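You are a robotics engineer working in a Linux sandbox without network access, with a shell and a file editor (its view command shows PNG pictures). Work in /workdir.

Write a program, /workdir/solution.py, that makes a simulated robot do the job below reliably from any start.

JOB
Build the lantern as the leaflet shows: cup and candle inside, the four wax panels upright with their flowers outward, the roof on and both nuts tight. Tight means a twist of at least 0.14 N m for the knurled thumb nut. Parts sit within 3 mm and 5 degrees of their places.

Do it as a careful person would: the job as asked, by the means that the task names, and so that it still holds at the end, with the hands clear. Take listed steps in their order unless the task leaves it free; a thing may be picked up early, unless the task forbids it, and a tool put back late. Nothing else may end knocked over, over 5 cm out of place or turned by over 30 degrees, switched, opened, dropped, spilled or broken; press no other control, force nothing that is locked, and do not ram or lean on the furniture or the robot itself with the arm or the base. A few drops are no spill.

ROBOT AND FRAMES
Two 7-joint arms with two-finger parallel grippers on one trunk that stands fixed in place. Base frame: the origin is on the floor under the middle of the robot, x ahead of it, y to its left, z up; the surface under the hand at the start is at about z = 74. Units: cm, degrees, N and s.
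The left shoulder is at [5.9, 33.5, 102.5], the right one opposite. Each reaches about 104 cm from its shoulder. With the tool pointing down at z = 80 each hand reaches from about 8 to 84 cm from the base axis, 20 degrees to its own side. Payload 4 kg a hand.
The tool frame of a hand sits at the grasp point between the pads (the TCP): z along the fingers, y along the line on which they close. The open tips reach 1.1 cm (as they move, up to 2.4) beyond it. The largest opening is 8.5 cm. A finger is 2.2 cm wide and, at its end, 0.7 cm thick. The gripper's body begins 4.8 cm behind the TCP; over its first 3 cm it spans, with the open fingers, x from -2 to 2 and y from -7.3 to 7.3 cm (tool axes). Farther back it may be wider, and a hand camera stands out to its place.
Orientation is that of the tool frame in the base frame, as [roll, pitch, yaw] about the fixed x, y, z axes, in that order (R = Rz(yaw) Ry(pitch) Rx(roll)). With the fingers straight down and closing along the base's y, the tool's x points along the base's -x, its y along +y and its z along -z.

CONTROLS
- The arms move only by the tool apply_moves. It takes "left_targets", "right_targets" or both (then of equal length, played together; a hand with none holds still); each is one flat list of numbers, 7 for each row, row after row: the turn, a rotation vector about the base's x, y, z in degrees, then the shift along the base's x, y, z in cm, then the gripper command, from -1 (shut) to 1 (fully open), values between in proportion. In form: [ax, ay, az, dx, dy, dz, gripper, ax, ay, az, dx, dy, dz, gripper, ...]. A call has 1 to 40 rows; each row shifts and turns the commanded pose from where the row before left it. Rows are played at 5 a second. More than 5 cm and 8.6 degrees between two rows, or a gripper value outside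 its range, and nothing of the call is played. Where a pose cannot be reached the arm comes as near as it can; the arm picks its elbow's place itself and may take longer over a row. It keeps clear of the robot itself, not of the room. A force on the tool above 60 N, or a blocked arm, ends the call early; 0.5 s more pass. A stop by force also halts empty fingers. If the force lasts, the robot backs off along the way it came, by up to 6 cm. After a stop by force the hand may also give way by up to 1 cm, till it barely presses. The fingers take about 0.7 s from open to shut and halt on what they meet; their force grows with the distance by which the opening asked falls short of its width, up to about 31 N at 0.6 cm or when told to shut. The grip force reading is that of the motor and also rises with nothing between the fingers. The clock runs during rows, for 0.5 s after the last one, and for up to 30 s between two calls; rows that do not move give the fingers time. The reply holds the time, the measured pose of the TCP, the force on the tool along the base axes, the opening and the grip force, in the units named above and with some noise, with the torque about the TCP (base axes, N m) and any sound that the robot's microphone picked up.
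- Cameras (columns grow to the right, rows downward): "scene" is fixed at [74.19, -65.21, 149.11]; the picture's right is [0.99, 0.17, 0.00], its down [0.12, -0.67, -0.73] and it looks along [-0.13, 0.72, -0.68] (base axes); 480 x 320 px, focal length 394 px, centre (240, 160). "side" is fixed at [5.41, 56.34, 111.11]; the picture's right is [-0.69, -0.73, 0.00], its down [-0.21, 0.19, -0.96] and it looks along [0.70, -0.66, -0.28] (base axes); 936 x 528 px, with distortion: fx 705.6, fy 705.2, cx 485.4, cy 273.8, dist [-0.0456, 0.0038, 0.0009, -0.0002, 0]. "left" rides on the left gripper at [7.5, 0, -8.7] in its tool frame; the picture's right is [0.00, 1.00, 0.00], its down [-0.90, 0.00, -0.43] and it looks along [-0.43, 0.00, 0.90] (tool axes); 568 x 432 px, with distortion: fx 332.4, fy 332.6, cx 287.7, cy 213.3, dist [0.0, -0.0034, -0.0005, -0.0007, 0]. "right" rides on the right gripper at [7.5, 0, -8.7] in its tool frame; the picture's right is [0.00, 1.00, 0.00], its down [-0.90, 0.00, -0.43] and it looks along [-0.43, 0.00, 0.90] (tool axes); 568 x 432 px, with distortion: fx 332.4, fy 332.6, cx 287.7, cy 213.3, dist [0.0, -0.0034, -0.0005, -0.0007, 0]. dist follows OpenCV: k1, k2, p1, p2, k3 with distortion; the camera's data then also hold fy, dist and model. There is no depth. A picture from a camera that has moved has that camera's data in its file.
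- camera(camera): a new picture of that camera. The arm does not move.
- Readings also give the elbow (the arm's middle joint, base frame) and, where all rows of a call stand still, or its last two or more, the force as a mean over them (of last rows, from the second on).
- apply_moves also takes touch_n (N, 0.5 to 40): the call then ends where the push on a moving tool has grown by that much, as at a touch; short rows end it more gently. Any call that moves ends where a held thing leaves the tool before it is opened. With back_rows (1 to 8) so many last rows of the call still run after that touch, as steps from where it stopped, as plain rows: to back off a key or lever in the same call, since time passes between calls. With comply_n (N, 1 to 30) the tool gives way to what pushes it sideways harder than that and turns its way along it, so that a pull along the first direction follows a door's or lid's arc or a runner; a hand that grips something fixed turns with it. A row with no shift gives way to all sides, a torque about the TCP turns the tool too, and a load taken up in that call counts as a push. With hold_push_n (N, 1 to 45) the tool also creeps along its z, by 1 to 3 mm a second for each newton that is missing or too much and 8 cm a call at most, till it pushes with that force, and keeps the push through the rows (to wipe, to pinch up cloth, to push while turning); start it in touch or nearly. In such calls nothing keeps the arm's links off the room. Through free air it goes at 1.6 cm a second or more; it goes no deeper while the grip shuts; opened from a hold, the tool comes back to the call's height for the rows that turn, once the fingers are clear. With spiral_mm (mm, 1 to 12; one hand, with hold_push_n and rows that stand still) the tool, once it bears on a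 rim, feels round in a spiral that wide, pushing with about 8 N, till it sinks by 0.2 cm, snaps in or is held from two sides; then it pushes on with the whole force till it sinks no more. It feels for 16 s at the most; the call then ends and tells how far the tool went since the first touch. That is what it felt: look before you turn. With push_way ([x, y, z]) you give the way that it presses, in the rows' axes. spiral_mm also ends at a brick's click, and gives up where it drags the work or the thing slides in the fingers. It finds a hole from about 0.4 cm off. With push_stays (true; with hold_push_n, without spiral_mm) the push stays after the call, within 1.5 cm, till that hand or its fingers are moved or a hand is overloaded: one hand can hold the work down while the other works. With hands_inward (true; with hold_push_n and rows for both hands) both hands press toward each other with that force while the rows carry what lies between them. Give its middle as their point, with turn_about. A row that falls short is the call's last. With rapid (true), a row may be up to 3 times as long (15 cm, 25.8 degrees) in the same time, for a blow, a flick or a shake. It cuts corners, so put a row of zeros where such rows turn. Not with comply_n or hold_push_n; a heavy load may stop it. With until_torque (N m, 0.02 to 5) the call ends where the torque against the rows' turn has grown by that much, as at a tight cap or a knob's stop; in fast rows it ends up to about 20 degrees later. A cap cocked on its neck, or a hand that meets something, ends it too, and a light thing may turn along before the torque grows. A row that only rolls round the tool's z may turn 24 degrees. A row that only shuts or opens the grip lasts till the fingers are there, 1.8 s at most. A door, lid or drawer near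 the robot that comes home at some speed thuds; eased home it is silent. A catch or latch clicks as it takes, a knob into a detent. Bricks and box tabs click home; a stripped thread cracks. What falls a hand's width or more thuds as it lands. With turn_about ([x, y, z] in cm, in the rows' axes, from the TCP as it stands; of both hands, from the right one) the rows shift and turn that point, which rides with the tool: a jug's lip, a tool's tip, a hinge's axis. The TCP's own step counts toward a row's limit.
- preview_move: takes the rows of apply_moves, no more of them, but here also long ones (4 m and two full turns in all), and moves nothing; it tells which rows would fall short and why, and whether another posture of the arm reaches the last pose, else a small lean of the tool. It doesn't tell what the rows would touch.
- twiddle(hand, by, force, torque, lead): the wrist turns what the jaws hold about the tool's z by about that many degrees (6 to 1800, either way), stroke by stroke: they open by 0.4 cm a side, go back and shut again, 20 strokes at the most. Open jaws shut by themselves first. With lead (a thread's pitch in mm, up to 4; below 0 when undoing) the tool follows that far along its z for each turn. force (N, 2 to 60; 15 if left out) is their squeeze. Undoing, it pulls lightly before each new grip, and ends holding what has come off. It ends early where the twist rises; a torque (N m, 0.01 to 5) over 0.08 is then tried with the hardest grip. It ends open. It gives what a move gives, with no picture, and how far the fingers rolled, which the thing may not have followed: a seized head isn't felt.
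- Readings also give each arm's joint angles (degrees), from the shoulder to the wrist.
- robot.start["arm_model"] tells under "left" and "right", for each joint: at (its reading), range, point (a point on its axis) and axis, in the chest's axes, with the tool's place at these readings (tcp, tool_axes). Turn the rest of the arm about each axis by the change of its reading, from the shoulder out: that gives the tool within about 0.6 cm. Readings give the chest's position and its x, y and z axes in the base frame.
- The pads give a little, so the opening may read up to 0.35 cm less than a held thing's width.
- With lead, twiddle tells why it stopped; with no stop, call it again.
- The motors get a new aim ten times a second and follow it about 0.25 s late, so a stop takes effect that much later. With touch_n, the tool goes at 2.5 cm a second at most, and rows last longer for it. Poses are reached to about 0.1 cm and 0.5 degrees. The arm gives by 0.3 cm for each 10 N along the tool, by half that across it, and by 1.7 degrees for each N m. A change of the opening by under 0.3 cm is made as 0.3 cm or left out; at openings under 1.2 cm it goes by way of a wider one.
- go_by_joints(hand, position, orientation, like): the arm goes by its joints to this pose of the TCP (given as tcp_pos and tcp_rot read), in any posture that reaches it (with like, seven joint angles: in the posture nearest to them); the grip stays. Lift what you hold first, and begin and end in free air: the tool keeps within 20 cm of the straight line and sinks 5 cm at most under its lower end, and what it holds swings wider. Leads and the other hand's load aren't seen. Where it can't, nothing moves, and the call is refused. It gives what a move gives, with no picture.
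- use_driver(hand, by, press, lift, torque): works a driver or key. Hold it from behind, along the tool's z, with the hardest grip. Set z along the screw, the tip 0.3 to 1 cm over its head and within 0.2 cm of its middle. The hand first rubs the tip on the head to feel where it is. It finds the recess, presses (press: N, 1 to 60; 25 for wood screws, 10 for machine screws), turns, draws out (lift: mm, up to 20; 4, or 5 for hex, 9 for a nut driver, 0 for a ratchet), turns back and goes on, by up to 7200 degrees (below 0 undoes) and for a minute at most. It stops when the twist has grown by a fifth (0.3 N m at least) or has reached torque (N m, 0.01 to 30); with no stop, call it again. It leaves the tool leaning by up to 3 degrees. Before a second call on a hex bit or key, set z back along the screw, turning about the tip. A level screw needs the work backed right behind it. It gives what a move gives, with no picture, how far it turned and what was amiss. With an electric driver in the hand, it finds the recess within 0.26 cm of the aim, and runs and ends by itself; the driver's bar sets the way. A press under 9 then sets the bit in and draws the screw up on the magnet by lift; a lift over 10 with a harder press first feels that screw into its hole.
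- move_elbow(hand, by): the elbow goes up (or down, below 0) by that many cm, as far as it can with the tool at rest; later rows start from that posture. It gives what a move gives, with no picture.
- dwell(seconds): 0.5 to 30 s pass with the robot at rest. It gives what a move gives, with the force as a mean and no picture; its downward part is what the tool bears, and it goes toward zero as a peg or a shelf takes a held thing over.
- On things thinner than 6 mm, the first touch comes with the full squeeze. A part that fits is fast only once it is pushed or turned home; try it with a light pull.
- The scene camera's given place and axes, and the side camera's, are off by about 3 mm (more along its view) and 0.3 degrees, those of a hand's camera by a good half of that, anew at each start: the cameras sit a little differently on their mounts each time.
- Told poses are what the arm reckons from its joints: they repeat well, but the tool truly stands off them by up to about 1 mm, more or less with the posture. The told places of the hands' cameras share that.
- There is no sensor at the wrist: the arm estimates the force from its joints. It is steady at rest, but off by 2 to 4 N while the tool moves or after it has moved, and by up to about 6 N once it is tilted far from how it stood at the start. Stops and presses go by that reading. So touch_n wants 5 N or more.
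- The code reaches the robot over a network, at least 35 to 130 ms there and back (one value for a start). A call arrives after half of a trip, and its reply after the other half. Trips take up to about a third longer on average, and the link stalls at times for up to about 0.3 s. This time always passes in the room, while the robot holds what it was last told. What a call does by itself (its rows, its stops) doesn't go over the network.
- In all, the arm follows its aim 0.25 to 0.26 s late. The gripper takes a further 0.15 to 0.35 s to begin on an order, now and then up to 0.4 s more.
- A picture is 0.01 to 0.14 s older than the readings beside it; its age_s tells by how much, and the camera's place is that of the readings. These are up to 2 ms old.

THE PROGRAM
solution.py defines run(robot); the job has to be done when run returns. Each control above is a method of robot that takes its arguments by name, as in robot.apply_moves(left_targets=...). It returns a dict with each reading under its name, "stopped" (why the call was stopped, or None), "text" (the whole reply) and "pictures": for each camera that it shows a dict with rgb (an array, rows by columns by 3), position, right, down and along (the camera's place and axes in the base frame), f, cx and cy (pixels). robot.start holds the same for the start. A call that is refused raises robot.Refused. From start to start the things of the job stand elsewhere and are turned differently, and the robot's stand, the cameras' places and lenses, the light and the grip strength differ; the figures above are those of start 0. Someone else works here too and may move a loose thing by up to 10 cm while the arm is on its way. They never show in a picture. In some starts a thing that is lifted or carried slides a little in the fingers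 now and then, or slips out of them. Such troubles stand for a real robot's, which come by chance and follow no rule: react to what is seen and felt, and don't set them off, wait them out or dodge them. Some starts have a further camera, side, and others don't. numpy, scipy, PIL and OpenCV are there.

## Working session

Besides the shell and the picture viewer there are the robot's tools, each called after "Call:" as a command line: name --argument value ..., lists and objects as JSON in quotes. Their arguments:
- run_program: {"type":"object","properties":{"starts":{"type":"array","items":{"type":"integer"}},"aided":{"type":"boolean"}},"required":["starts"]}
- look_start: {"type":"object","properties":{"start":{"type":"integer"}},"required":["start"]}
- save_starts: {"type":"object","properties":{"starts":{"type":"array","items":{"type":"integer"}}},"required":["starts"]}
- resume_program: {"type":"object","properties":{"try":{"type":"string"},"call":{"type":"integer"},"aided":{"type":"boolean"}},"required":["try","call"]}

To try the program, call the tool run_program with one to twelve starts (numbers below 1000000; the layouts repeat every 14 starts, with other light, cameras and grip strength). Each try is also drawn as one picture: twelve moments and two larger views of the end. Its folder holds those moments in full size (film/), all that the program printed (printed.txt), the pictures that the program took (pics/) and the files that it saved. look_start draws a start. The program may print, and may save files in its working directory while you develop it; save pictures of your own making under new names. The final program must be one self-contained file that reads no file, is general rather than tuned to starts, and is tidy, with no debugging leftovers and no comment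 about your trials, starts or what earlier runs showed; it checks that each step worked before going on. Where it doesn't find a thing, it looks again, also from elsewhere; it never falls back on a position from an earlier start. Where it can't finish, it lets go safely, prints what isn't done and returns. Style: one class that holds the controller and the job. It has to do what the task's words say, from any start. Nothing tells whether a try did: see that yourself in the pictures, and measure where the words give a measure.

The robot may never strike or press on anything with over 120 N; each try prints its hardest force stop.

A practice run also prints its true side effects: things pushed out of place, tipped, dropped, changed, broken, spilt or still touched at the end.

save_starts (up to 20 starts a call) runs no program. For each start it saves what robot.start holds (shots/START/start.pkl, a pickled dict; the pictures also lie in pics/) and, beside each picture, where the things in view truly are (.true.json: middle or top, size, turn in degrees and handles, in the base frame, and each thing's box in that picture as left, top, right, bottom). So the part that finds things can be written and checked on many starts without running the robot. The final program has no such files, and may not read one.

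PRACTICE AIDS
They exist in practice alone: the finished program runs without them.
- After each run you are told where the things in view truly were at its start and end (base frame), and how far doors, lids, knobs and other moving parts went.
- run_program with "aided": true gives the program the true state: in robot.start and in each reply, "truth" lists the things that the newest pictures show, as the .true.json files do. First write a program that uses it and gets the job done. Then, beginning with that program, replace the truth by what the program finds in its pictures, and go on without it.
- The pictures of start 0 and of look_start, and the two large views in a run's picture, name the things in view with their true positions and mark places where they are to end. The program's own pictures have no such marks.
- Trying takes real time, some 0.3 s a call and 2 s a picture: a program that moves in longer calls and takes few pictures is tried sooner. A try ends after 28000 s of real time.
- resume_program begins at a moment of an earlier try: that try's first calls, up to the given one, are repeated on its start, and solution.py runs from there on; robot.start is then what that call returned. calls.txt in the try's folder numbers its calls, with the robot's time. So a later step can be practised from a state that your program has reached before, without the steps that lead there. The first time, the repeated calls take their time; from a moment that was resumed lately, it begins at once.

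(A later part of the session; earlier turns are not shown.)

View /tmp/a.png

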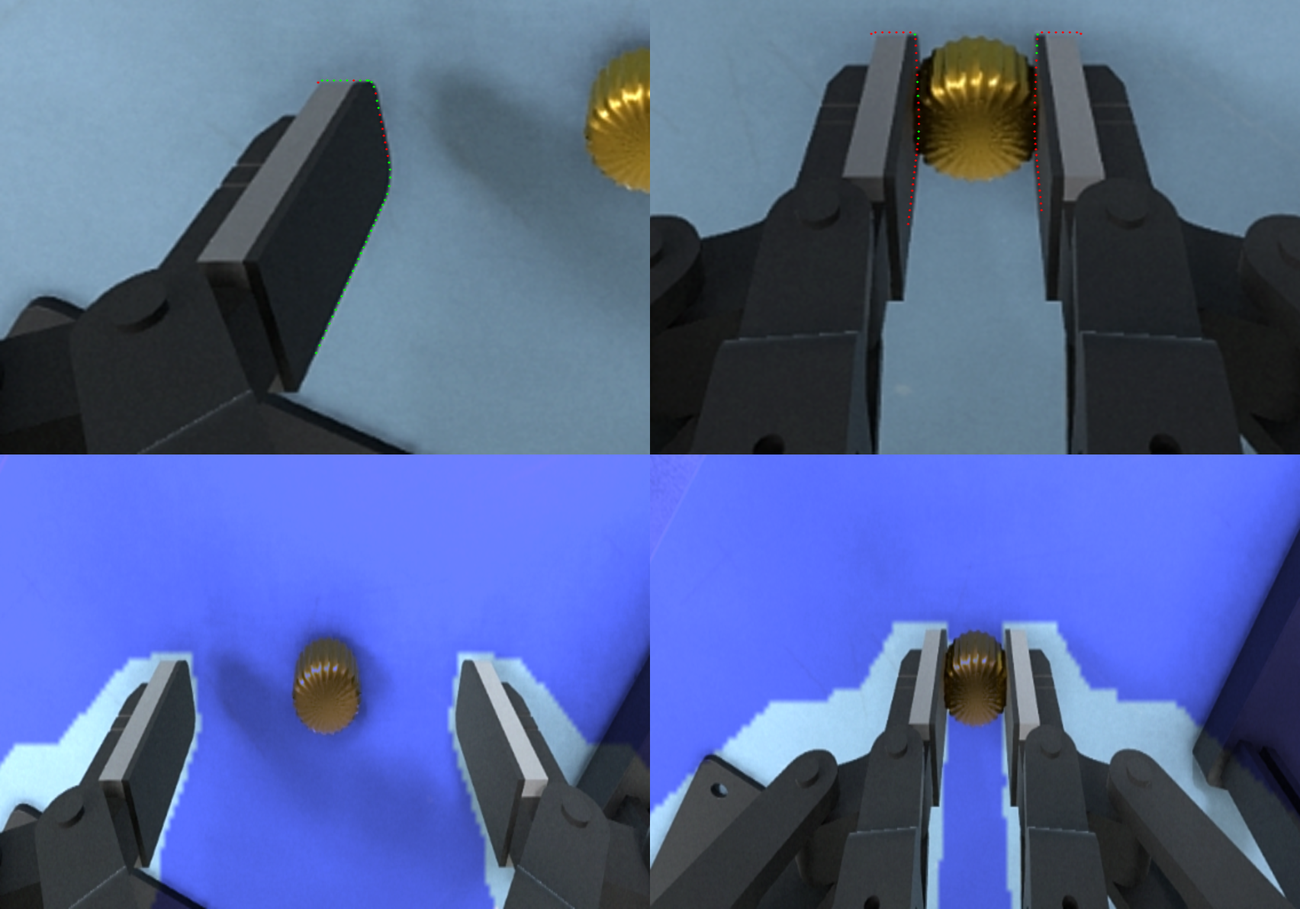

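```bash
cd /workdir && ls -la . src dev runs && cat src/a_vision.py
```

```text
.:
total 48
drwxr-xr-x  8 agent agent 4096 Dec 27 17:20 .
drwxr-xr-x 22 root  root  4096 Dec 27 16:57 ..
drwxr-xr-x  2 agent agent 4096 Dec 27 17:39 dev
drwxr-xr-x  2 agent agent 4096 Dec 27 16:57 pics
drwxr-xr-x  5 agent agent 4096 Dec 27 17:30 runs
drwxr-xr-x 36 agent agent 4096 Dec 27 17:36 shots
-rw-r--r--  1 agent agent 5010 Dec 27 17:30 solution.py
drwxr-xr-x  2 agent agent 4096 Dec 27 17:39 src
drwxr-xr-x  3 agent agent 4096 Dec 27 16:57 start0
-rw-r--r--  1 agent agent  648 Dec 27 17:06 tools_list.py

dev:
total 52
drwxr-xr-x 2 agent agent 4096 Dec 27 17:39 .
drwxr-xr-x 8 agent agent 4096 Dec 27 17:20 ..
-rw-r--r-- 1 agent agent 1264 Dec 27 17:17 cam.py
-rw-r--r-- 1 agent agent  889 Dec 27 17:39 dv.py
-rw-r--r-- 1 agent agent 2270 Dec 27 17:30 exp_base.py
-rw-r--r-- 1 agent agent 2516 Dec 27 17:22 geo_frame.py
-rw-r--r-- 1 agent agent 2770 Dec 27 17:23 geo_rest.py
-rw-r--r-- 1 agent agent  484 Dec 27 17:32 sheet.py
-rw-r--r-- 1 agent agent  551 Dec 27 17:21 t_cam.py
-rw-r--r-- 1 agent agent  921 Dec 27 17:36 t_col.py
-rw-r--r-- 1 agent agent 1494 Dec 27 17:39 t_pads.py
-rw-r--r-- 1 agent agent 5666 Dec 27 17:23 vis0.py

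runs:
total 20
drwxr-xr-x 5 agent agent 4096 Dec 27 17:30 .
drwxr-xr-x 8 agent agent 4096 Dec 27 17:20 ..
drwxr-xr-x 4 agent agent 4096 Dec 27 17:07 002_start0
drwxr-xr-x 4 agent agent 4096 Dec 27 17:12 003_start5
drwxr-xr-x 4 agent agent 4096 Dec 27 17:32 004_start5

src:
total 32
drwxr-xr-x 2 agent agent  4096 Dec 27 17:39 .
drwxr-xr-x 8 agent agent  4096 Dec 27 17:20 ..
-rw-r--r-- 1 agent agent 23478 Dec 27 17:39 a_vision.py
"""Builds the wax panel lantern: cup, candle, four panels, roof and two thumb nuts.

Things are found by matching simple solid models to the pictures of the hand cameras.
Lengths are in cm, angles in degrees and forces in N; a pose is a 4 x 4 matrix.
"""
from types import SimpleNamespace as Record

import cv2
import numpy as np
from numpy.linalg import inv, norm
from scipy.ndimage import gaussian_filter1d
from scipy.spatial import ConvexHull
from scipy.spatial.transform import Rotation

# ---------------------------------------------------------------- poses

UP = np.array([0.0, 0.0, 1.0])


def pose(place=(0, 0, 0), turn=(0, 0, 0)):
    """The pose with this origin and this rotation vector."""
    T = np.eye(4)
    T[:3, :3] = Rotation.from_rotvec(turn, degrees=True).as_matrix()
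    T[:3, 3] = place
    return T


def put(T, points):
    return np.asarray(points, float) @ T[:3, :3].T + T[:3, 3]


def turn_of(T):
    return Rotation.from_matrix(T[:3, :3]).as_rotvec(degrees=True)


def bearing(vector):
    return np.degrees(np.arctan2(vector[1], vector[0]))


def toward(angle):
    return np.array([np.cos(np.radians(angle)), np.sin(np.radians(angle)), 0.0])


def wrap(angle):
    return (angle + 180) % 360 - 180


def tilt_of(T):
    """The angle between a pose's z axis and the vertical."""
    return np.degrees(np.arccos(np.clip(T[2, 2], -1, 1)))


def downward(place, heading, lean=0.0):
    """A tool pose with the fingers down, the camera toward heading and the tips leaning that way."""
    return pose(place, heading * UP) @ pose(turn=(180, 0, 0)) @ pose(turn=(0, lean, 0))


# ---------------------------------------------------------------- solid models

TABLE, DARK, BRASS, RED, WAX, WOOD, UNKNOWN = range(7)
COLOURS = np.array([[115, 145, 168], [48, 49, 51], [150, 120, 35], [185, 55, 80],
                    [190, 185, 165], [130, 98, 62], [0, 0, 0]], np.float32)


def circle(radius, x=0.0, y=0.0, count=32):
    angles = np.arange(count) * 2 * np.pi / count
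    return np.c_[x + radius * np.cos(angles), y + radius * np.sin(angles)]


def box(x0, x1, y0, y1):
    return np.array([[x0, y0], [x1, y0], [x1, y1], [x0, y1]], float)


def rounded(half_x, half_y, radius):
    angles = np.radians(np.add.outer([0, 90, 180, 270], [0, 22.5, 45, 67.5, 90])).ravel()
    centres = np.repeat([[1, 1], [-1, 1], [-1, -1], [1, -1]], 5, 0) * [half_x - radius, half_y - radius]
    return centres + radius * np.c_[np.cos(angles), np.sin(angles)]


def at_height(points, z):
    return np.c_[points, np.full(len(points), z)]


def solid(foot, z0, z1, stuff, top=None):
    """A convex prism or frustum, as its face planes and its edges (two ends, two face normals)."""
    low, high = at_height(foot, z0), at_height(foot if top is None else top, z1)
    next_low, next_high = np.roll(low, -1, 0), np.roll(high, -1, 0)
    side = np.cross(next_low - low, high - low)
    side /= norm(side, axis=1)[:, None]
    side *= np.sign(np.sum(side * (low + high - (low + high).mean(0)), 1))[:, None]
    up = np.tile(UP, (len(low), 1))
    planes = np.r_[np.c_[side, np.sum(side * low, 1)], [[0, 0, -1, -z0], [0, 0, 1, z1]]]
    edges = np.concatenate([np.stack([low, next_low, side, -up], 1), np.stack([high, next_high, side, up], 1),
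                            np.stack([low, high, side, np.roll(side, 1, 0)], 1)])
    return Record(planes=planes, edges=edges, first=np.array([0]), stuff=np.array([stuff]))


def joined(*shapes):
    starts = np.cumsum([0] + [len(shape.planes) for shape in shapes])
    return Record(planes=np.concatenate([shape.planes for shape in shapes]),
                  edges=np.concatenate([shape.edges for shape in shapes]),
                  first=np.concatenate([shape.first + start for shape, start in zip(shapes, starts)]),
                  stuff=np.concatenate([shape.stuff for shape in shapes]))


def moved(shape, T):
    normals = shape.planes[:, :3] @ T[:3, :3].T
    edges = shape.edges @ T[:3, :3].T
    edges[:, :2] += T[:3, 3]
    return Record(planes=np.c_[normals, shape.planes[:, 3] + normals @ T[:3, 3]], edges=edges,
                  first=shape.first, stuff=shape.stuff)


def distance(shape, points):
    """A lower bound of each point's distance from the shape."""
    beyond = points @ shape.planes[:, :3].T - shape.planes[:, 3]
    return np.maximum.reduceat(beyond, shape.first, axis=-1).min(-1)


def cast(shape, eye, points):
    """Where the rays from the eye first meet the shape (1 is at the points), and what stuff they meet."""
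    slope = (points - eye) @ shape.planes[:, :3].T
    slope[np.abs(slope) < 1e-9] = 1e-9
    way = (shape.planes[:, 3] - shape.planes[:, :3] @ eye) / slope
    enter = np.maximum.reduceat(np.where(slope < 0, way, -np.inf), shape.first, 1)
    leave = np.minimum.reduceat(np.where(slope > 0, way, np.inf), shape.first, 1)
    enter[(enter > leave) | (enter < 0)] = np.inf
    first = enter.min(1)
    return first, np.where(np.isinf(first), TABLE, shape.stuff[enter.argmin(1)])


# ---------------------------------------------------------------- the kit

TABLE_Z = 74.0
BASE_TOP, POST_TOP, STUD_TOP = 1.4, 8.7, 10.0
RECESS_FLOOR, CUP_FLOOR, ROOF_PLATE = 1.0, 0.2, 0.3
GROOVE = 4.6
PANEL_HEIGHT, SLOT_FLOOR = 7.2, 0.6
SLOTS = (-7.2, -2.4, 2.4, 7.2)
CORNERS = np.array([[1, 1], [-1, 1], [-1, -1], [1, -1]])
STUDS = GROOVE * CORNERS[::2]


def frame_shape():
    solids = [solid(rounded(5.7, 5.7, 0.4), 0.12, BASE_TOP, DARK)]
    for corner in CORNERS:
        for section in (box(4.0, 5.2, 4.0, 5.2), box(3.6, 4.01, 4.85, 5.2), box(4.85, 5.2, 3.6, 4.01),
                        box(3.6, 4.1, 3.6, 4.1)):
            solids.append(solid(section * corner, BASE_TOP, POST_TOP, DARK))
    for x, y in STUDS:
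        shank = circle(0.3, x, y, 16)
        solids += [solid(shank, POST_TOP, STUD_TOP - 0.18, BRASS),
                   solid(shank, STUD_TOP - 0.18, STUD_TOP, BRASS, circle(0.18, x, y, 16))]
    return joined(*solids)


def square_ring(half_x, half_y, count=4):
    corners = CORNERS * [half_x, half_y]
    return np.concatenate([a + (b - a) * k / count for a, b in zip(corners, np.roll(corners, 1, 0))
                           for k in range(count)]).reshape(-1, 2)


def row(x0, x1, y, count):
    return np.c_[np.linspace(x0, x1, count), np.full(count, y)]


# Each kind has a shape, the turn after which it looks the same (0 if round), its radius on the table,
# and probes: points at one height that show a certain colour from every side.
KINDS = {
    'frame': Record(
        shape=frame_shape(), period=180, radius=8.0,
        probes=[('dark', 0.8, np.r_[square_ring(5.0, 5.0), circle(2.0, count=4)]),
                ('dark', 5.0, GROOVE * CORNERS), ('dark', 7.8, GROOVE * CORNERS), ('warm', 9.3, STUDS),
                ('free', 0.0, square_ring(7.0, 7.0))]),
    'cup': Record(
        shape=solid(circle(2.2), 0, 2.2, BRASS), period=0, radius=2.2,
        probes=[('gold', 1.0, circle(0.9, count=6)), ('warm', 1.8, circle(1.8, count=10)),
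                ('free', 0.0, circle(3.4, count=12))]),
    'candle': Record(
        shape=solid(circle(1.8), 0, 4.5, RED), period=0, radius=1.8,
        probes=[('red', 1.0, circle(1.2, count=8)), ('red', 4.0, circle(1.3, count=8)),
                ('free', 0.0, circle(3.2, count=12))]),
    'roof': Record(
        shape=joined(solid(rounded(5.8, 5.8, 0.5), 0, ROOF_PLATE, DARK),
                     solid(circle(3.6), ROOF_PLATE, 1.8, DARK, circle(1.69)), solid(circle(1.69), 1.8, 4.3, DARK),
                     solid(circle(1.75), 4.3, 4.6, BRASS), solid(circle(1.45), 4.3, 4.601, DARK)),
        period=90, radius=8.0,
        probes=[('dark', 0.2, square_ring(5.1, 5.1)), ('warm', 4.5, circle(1.6, count=12)),
                ('dark', 4.5, circle(0.5, count=4)), ('free', 0.0, square_ring(6.8, 6.8))]),
    'nut': Record(
        shape=joined(solid(circle(0.68), 0, 0.55, BRASS), solid(circle(1.03), 0.55, 1.55, BRASS),
                     solid(circle(1.03), 1.55, 1.7, BRASS, circle(0.9))),
        period=0, radius=1.05,
        probes=[('gold', 1.2, circle(0.3, count=3)), ('warm', 1.2, circle(0.7, count=6)),
                ('free', 0.0, circle(2.0, count=10)), ('free', 1.2, circle(1.7, count=10))]),
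    'block': Record(
        shape=joined(*[solid(box(-4.8, 4.8, y0, y1), 0, 2.0, WOOD) for y0, y1 in
                       ((-9.2, -7.58), (-6.82, -2.78), (-2.02, 2.02), (2.78, 6.82), (7.58, 9.2))]),
        period=180, radius=10.4,
        probes=[('timber', 1.8, square_ring(4.3, 8.7, 6)),
                ('warm', 1.8, np.concatenate([row(-3, 3, y, 3) for y in (-8.5, -4.8, 0, 4.8, 8.5)])),
                ('free', 0.0, square_ring(5.9, 10.3, 6))]),
    'panel': Record(
        shape=moved(solid(rounded(3.95, 3.6, 0.08), -0.25, 0.25, WAX), pose((0, 0, 3.6), (90, 0, 0))),
        period=180, radius=4.0,
        probes=[('pale', 7.0, row(-3.5, 3.5, 0, 8))]),
    'leaflet': Record(
        shape=solid(box(-21, 21, 0, 19.5), 0, 26.5, UNKNOWN, box(-21, 21, 18.5, 19.5)), period=360, radius=21.0,
        probes=[('pale', 0.6, row(-20, 20, 0.7, 15)), ('solid', 6.0, row(-20, 20, 5.5, 9)),
                ('solid', 0.0, row(-19, 19, 9.0, 9)), ('free', 0.0, row(-20, 20, -1.2, 15)),
                ('free', 0.0, np.array([[-22.5, 1.0], [22.5, 1.0], [-22.5, 4.0], [22.5, 4.0]]))]),
}

# ---------------------------------------------------------------- the hand

CAMERA = pose((7.5, 0, -8.7)) @ pose(turn=(0, -25.48, 0)) @ pose(turn=(0, 0, 90))
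FULL_OPENING = 8.5
PAD_LENGTH, PAD_HALF_WIDTH, PAD_THICKNESS = 3.75, 1.1, 0.7


def tip_reach(opening):
    """How far the finger tips reach beyond the TCP; they advance as the linkage shuts."""
    return np.sqrt(32.66 - (opening / 2 - 0.5) ** 2) - 3.2


def pads_shape(opening):
    face = rounded(PAD_HALF_WIDTH, PAD_LENGTH / 2, 0.35)
    pad = solid(face, -PAD_THICKNESS / 2, PAD_THICKNESS / 2, DARK)
    y, z = (opening + PAD_THICKNESS) / 2, tip_reach(opening) - PAD_LENGTH / 2
    return joined(*[moved(pad, pose((0, side * y, z), (90, 0, 0))) for side in (-1, 1)])


def links_shape(opening):
    """A generous cover of the finger links behind the pads."""
    y, tip = opening / 2, tip_reach(opening)
    solids = []
    for side in ([1, -1], [1, 1]):
        solids += [solid(box(-0.9, 0.9, y + 0.6, y + 2.2) * side, tip - 3.5, tip - 0.1, UNKNOWN,
                         box(-0.9, 0.9, y + 0.6, y + 1.5) * side),
                   solid(box(-1.5, 1.5, y - 0.05, y + 2.4) * side, tip - 6.5, tip - 3.4, UNKNOWN),
                   solid(box(-2.0, 2.0, min(y + 0.3, 1.0), 7.5) * side, -8.0, tip - 4.4, UNKNOWN,
                         box(-2.0, 2.0, y + 0.3, y + 3.4) * side)]
    return joined(*solids)


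def hand_balls(opening):
    """Balls (x, y, z, radius in the tool frame) that cover the gripper, its camera and the wrist."""
    y, tip = opening / 2, tip_reach(opening)
    balls = [(x, y + 0.4, tip - back, 0.5) for x in (-0.65, 0.65) for back in (0.5, 1.5, 2.5, 3.5)]
    balls += [(0, y + 0.8, tip - back, 0.8) for back in (1.5, 2.8)]
    balls += [(0, y + 1.3, tip - 4.7, 1.5), (0, min(y + 2.4, 5.6), tip - 6.3, 2.0), (0, 2.2, -6.6, 2.1),
              (0, 4.9, -8.3, 2.0), (5.5, 2.5, -17.5, 2.6)]
    balls += [(x, -y, z, radius) for x, y, z, radius in balls]
    balls += [(0, 0, -z, 4.6) for z in (11, 14.5, 18, 22, 26, 30)] + [(7.9, 0, -9.8, 2.2), (5, 0, -11.5, 1.8)]
    return np.array(balls)


# ---------------------------------------------------------------- pictures

def ramp(value, low, high):
    return np.clip((value - low) / (high - low), 0, 1)


def tones(rgb):
    """Lightness, yellowness and redness, in which the stuffs differ whatever the shade."""
    log = np.log(np.maximum(rgb, 0) + 12)
    red, green, blue = np.moveaxis(log, -1, 0)
    return np.stack([log.mean(-1), np.minimum(red + green - 2 * blue, 1.0), np.minimum(2 * (red - green), 1.0)], -1)


TONES = tones(COLOURS)


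def balanced(rgb):
    """The picture scaled so that the table, its bluest wide area, has the usual colour."""
    rgb = rgb.astype(np.float32)
    pixels = cv2.blur(rgb, (5, 5))[::4, ::4].reshape(-1, 3)
    pixels = pixels[pixels[:, 2] > 0.6 * np.percentile(pixels[:, 2], 80)]
    blueness = (pixels[:, 2] - pixels[:, 0]) / (pixels[:, 2] + pixels[:, 0] + 1)
    table = np.median(pixels[blueness >= np.percentile(blueness, 65)], 0)
    return rgb * (COLOURS[TABLE] / np.maximum(table, 1))


def colour_maps(rgb):
    """For each colour name, how well each pixel fits it, from 0 to 1."""
    red, green, blue = np.moveaxis(cv2.GaussianBlur(rgb, (0, 0), 0.6), -1, 0)
    light = (red + green + blue) / COLOURS[TABLE].sum()
    warmth = (red - blue) / (red + blue + 20)
    yellow = (green - blue) / (green + blue + 20)
    free = ramp(light, 0.4, 0.52) * ramp(-warmth, 0.05, 0.1)
    warm = ramp(yellow, 0.06, 0.16)
    pale = ramp(light, 0.6, 0.8) * ramp(warmth, -0.08, -0.03) * ramp(-warmth, -0.24, -0.17)
    return {'free': free, 'solid': 1 - free, 'warm': warm, 'pale': pale, 'gold': ramp(yellow, 0.24, 0.38),
            'timber': np.maximum(warm, pale),
            'dark': ramp(-light, -0.7, -0.52) * ramp(-warmth, -0.2, -0.1) * (1 - free),
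            'red': ramp((red - green) / (red + green + 20), 0.15, 0.3) * ramp(-yellow, -0.08, 0.0)}


def make_view(picture, mount, opening):
    """A hand camera's picture with its pose; mount corrects the told pose of the camera."""
    left, _, right = np.linalg.svd(np.c_[picture['right'], picture['down'], picture['along']])
    told = pose(picture['position'])
    told[:3, :3] = left @ right
    rgb = balanced(picture['rgb'])
    return Record(rgb=rgb, tones=tones(rgb), maps=None, T=told @ mount, tool=told @ inv(CAMERA), opening=opening,
                  focal=np.array([picture['f'], picture.get('fy', picture['f'])]),
                  centre=np.array([picture['cx'], picture['cy']]) - 0.5, lens=picture.get('dist', np.zeros(5)))


def hand_in(view):
    return moved(joined(pads_shape(view.opening), links_shape(view.opening)), view.tool)


def project(view, points):
    local = (points - view.T[:3, 3]) @ view.T[:3, :3]
    depth = np.maximum(local[..., 2], 1e-3)
    x, y = np.clip(local[..., 0] / depth, -3, 3), np.clip(local[..., 1] / depth, -3, 3)
    k1, k2, p1, p2 = view.lens[:4]
    r2 = np.minimum(x * x + y * y, 2)
    scale = 1 + k1 * r2 + k2 * r2 * r2
    return np.stack([x * scale + 2 * p1 * x * y + p2 * (r2 + 2 * x * x),
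                     y * scale + 2 * p2 * x * y + p1 * (r2 + 2 * y * y)], -1) * view.focal + view.centre


def sample(image, pixels):
    """The image's values at a two-dimensional array of pixel places; zero outside."""
    return cv2.remap(image, pixels.astype(np.float32), None, cv2.INTER_LINEAR)


def maps_of(view):
    """The view's colour maps, blanked where the hand hides the table; 'seen' marks the rest."""
    if view.maps is None:
        height, width = view.rgb.shape[:2]
        columns, rows = np.meshgrid(np.arange(2, width, 4), np.arange(2, height, 4))
        rays = np.c_[(np.c_[columns.ravel(), rows.ravel()] - view.centre) / view.focal, np.ones(rows.size)]
        clear = np.isinf(cast(hand_in(view), view.T[:3, 3], put(view.T, rays))[0]).reshape(rows.shape)
        seen = cv2.erode(cv2.resize(clear.astype(np.float32), (width, height)), np.ones((9, 9), np.uint8))
        view.maps = {name: fits * seen for name, fits in colour_maps(view.rgb).items()}
        view.maps['seen'] = seen
    return view.maps


def evidence(views, colour, points):
    """How well points fit a colour: free space needs one view that sees the table, a solid needs them all."""
    pixels = [project(view, points) for view in views]
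    fits = np.array([sample(maps_of(view)[colour], at) for view, at in zip(views, pixels)])
    seen = np.sum([sample(maps_of(view)['seen'], at) for view, at in zip(views, pixels)], 0)
    unseen = np.maximum(1 - seen, 0)
    return (fits.max(0) if colour == 'free' else fits.sum(0) / np.maximum(seen, 1)) + 0.35 * unseen


def search(views, kind, centre, span, step=0.4):
    """The likeliest standing places of a kind of thing around a centre, as (score, pose), the best first."""
    probes, period = KINDS[kind].probes, KINDS[kind].period
    border = int(max(norm(points, axis=1).max() for _, _, points in probes) / step) + 2
    count = int(span / step)
    axis = np.arange(-count - border, count + border + 1) * step
    grid = np.stack(np.meshgrid(centre[0] + axis, centre[1] + axis, [TABLE_Z], indexing='ij'), -1)[:, :, 0]
    layers = [evidence(views, colour, grid + z * UP).astype(np.float32) for colour, z, _ in probes]
    size = 2 * count + 1
    best, best_yaw = np.zeros((size, size)), np.zeros((size, size))
    for yaw in np.arange(0, period or 1, 3 if kind == 'leaflet' else 5):
        score = 1.0
        for layer, (_, _, points) in zip(layers, probes):
            cells = np.round(points @ pose(turn=yaw * UP)[:2, :2].T / step).astype(int) + border
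            score = score * (0.02 + sum(layer[i:i + size, j:j + size] for i, j in cells) / len(cells))
        best_yaw[score > best] = yaw
        best = np.maximum(best, score)
    best = cv2.GaussianBlur(best, (0, 0), 0.7) ** (1 / len(probes))
    places = grid[border:-border, border:-border]
    found = []
    for _ in range(5):
        cell = np.unravel_index(best.argmax(), best.shape)
        found.append((best[cell], pose(places[cell], best_yaw[cell] * UP)))
        best[norm(places - places[cell], axis=2) < max(2.0, 0.6 * KINDS[kind].radius)] = 0
    return found


def outline(view, shape, around):
    """Visible points on the shape's edges where two stuffs meet in the picture."""
    eye = view.T[:3, 3]
    start, end, normal_a, normal_b = shape.edges.transpose(1, 0, 2)
    front_a, front_b = np.sum((eye - start) * normal_a, 1) > 0, np.sum((eye - start) * normal_b, 1) > 0
    shown = (front_a != front_b) | (front_a & (np.sum(normal_a * normal_b, 1) < 0.7))
    start, end = start[shown], end[shown]
    lengths = norm(project(view, start) - project(view, end), axis=1)
    counts = np.clip(np.round(lengths / 3), lengths > 0.5, 100).astype(int)
    edge = np.repeat(np.arange(len(counts)), counts)
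    share = (np.arange(len(edge)) - np.repeat(np.cumsum(counts) - counts, counts) + 0.5) / counts[edge]
    points = start[edge] + (end - start)[edge] * share[:, None]
    across = np.cross((end - start)[edge], points - eye)
    across *= (norm(points - eye, axis=1) / norm(across, axis=1) / view.focal[0])[:, None]
    scene = joined(shape, *around)
    pixels = project(view, points)
    keep = np.all((pixels > 5) & (pixels < np.array(view.rgb.shape[1::-1]) - 6), 1)
    keep[keep] = cast(scene, eye, points[keep])[0] > 0.998
    points, across, pixels = points[keep], across[keep], pixels[keep]
    far_a, a, b, far_b = [cast(scene, eye, points + k * across)[1] for k in (-2.5, -0.05, 0.05, 2.5)]
    keep = (a == far_a) & (b == far_b) & (a != b) & (a != UNKNOWN) & (b != UNKNOWN)
    keep &= norm(TONES[a] - TONES[b], axis=1) > 0.6
    normals = project(view, points + across) - pixels
    normals /= norm(normals, axis=1)[:, None]
    return Record(points=points[keep], pixels=pixels[keep], normals=normals[keep],
                  contrast=(TONES[b] - TONES[a])[keep])


def find_edges(view, line, reach):
    """For each outline point the nearest fitting edge in the picture, and whether there is one."""
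    if not len(line.points):
        return line.pixels, np.zeros(0, bool)
    pitch = 0.25
    offsets = np.arange(-reach - 3, reach + 3.01, pitch)
    pixels = line.pixels[:, None] + offsets[:, None] * line.normals[:, None]
    index = np.arange(len(pixels))

    def slope(profiles, direction):
        along = np.einsum('ijk,ik->ij', profiles, direction) / (np.sum(direction ** 2, 1)[:, None] + 1e-6)
        return gaussian_filter1d(along, 0.7 / pitch, axis=1, order=1, mode='nearest') / pitch

    rough = slope(sample(view.tones, pixels), line.contrast)
    peaks = (rough >= np.roll(rough, 1, 1)) & (rough >= np.roll(rough, -1, 1)) & (np.abs(offsets) <= reach)
    strength = rough * peaks * (1 - 0.4 * (offsets / reach) ** 2)
    peak = np.clip(strength.argmax(1), 8, len(offsets) - 9)
    colours = sample(view.rgb, pixels)
    fine = slope(colours, colours[index, peak + 7] - colours[index, peak - 7])
    top = np.where(np.abs(offsets - offsets[peak, None]) <= 1, fine, -np.inf).argmax(1)
    before, at, after = fine[index, top - 1], fine[index, top], fine[index, top + 1]
    shift = offsets[top] + pitch * np.clip(0.5 * (before - after) / np.minimum(before - 2 * at + after, -1e-9), -1, 1)
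    return line.pixels + shift[:, None] * line.normals, strength.max(1) > 0.06


def align(trace, slack, reaches):
    """Finds the small motion (shift, turn) that lays outlines on the edges in their pictures.

    trace(motion) lists (view, outline, locate), where locate(other_motion) gives the outline's pixels.
    slack is the expected size of each of the six components. Returns the motion as a pose, the share of
    the outline that lies on edges, and the number of outline points.
    """
    slack = np.maximum(slack, 1e-4)
    x, support, count = np.zeros(6), 0.0, 0
    for reach in reaches:
        marks = [(line, locate, *find_edges(view, line, reach)) for view, line, locate in trace(pose(x[:3], x[3:]))]
        count = sum(len(line.points) for line, *_ in marks)
        if count < 8:
            return pose(x[:3], x[3:]), 0.0, count

        def misses(x):
            motion = pose(x[:3], x[3:])
            return np.concatenate([np.sum((locate(motion) - edges) * line.normals, 1)[found]
                                   for line, locate, edges, found in marks])

        for _ in range(4):
            miss = misses(x)
            change = np.stack([(misses(x + 1e-3 * unit) - miss) / 1e-3 for unit in np.eye(6)], 1) * slack
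            weighted = change.T / (1 + (miss / (0.25 * reach)) ** 2) / max(0.25 * reach, 0.8) ** 2
            x = x - slack * np.linalg.solve(weighted @ change + np.eye(6), weighted @ miss + x / slack)
        support = np.sum(np.abs(misses(x)) < 1.0) / count
    return pose(x[:3], x[3:]), support, count


def fit(views, shape, T, slack, around=(), pivot=None, reaches=(12, 6, 3, 2)):
    """Refines a shape's pose. slack is in the axes of pivot (the pose itself if left out)."""
    pivot = T if pivot is None else pivot
    local = inv(pivot) @ T

    def trace(motion):
        traced = []
        for view in views:
            line = outline(view, moved(shape, pivot @ motion @ local), [hand_in(view), *around])
            points = put(inv(pivot @ motion), line.points)
            traced.append((view, line, lambda other, v=view, p=points: project(v, put(pivot @ other, p))))
        return traced

    motion, support, count = align(trace, slack, reaches)
    return Record(T=pivot @ motion @ local, support=support, count=count)


def fit_mount(views):
    """How a camera truly sits on its hand, judged by where the finger pads show in its pictures."""
    def trace(motion):
        traced = []
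        for view in views:
            shift = view.tool @ motion
            line = outline(view, moved(pads_shape(view.opening), shift), [moved(links_shape(view.opening), shift)])
            points = put(inv(shift), line.points)
            traced.append((view, line, lambda other, v=view, p=points: project(v, put(v.tool @ other, p))))
        return traced

    motion, support, _ = align(trace, [0.2, 0.2, 0.2, 0.02, 0.02, 0.02], (14, 8, 4, 2, 2))
    return inv(CAMERA) @ inv(motion) @ CAMERA, support
```

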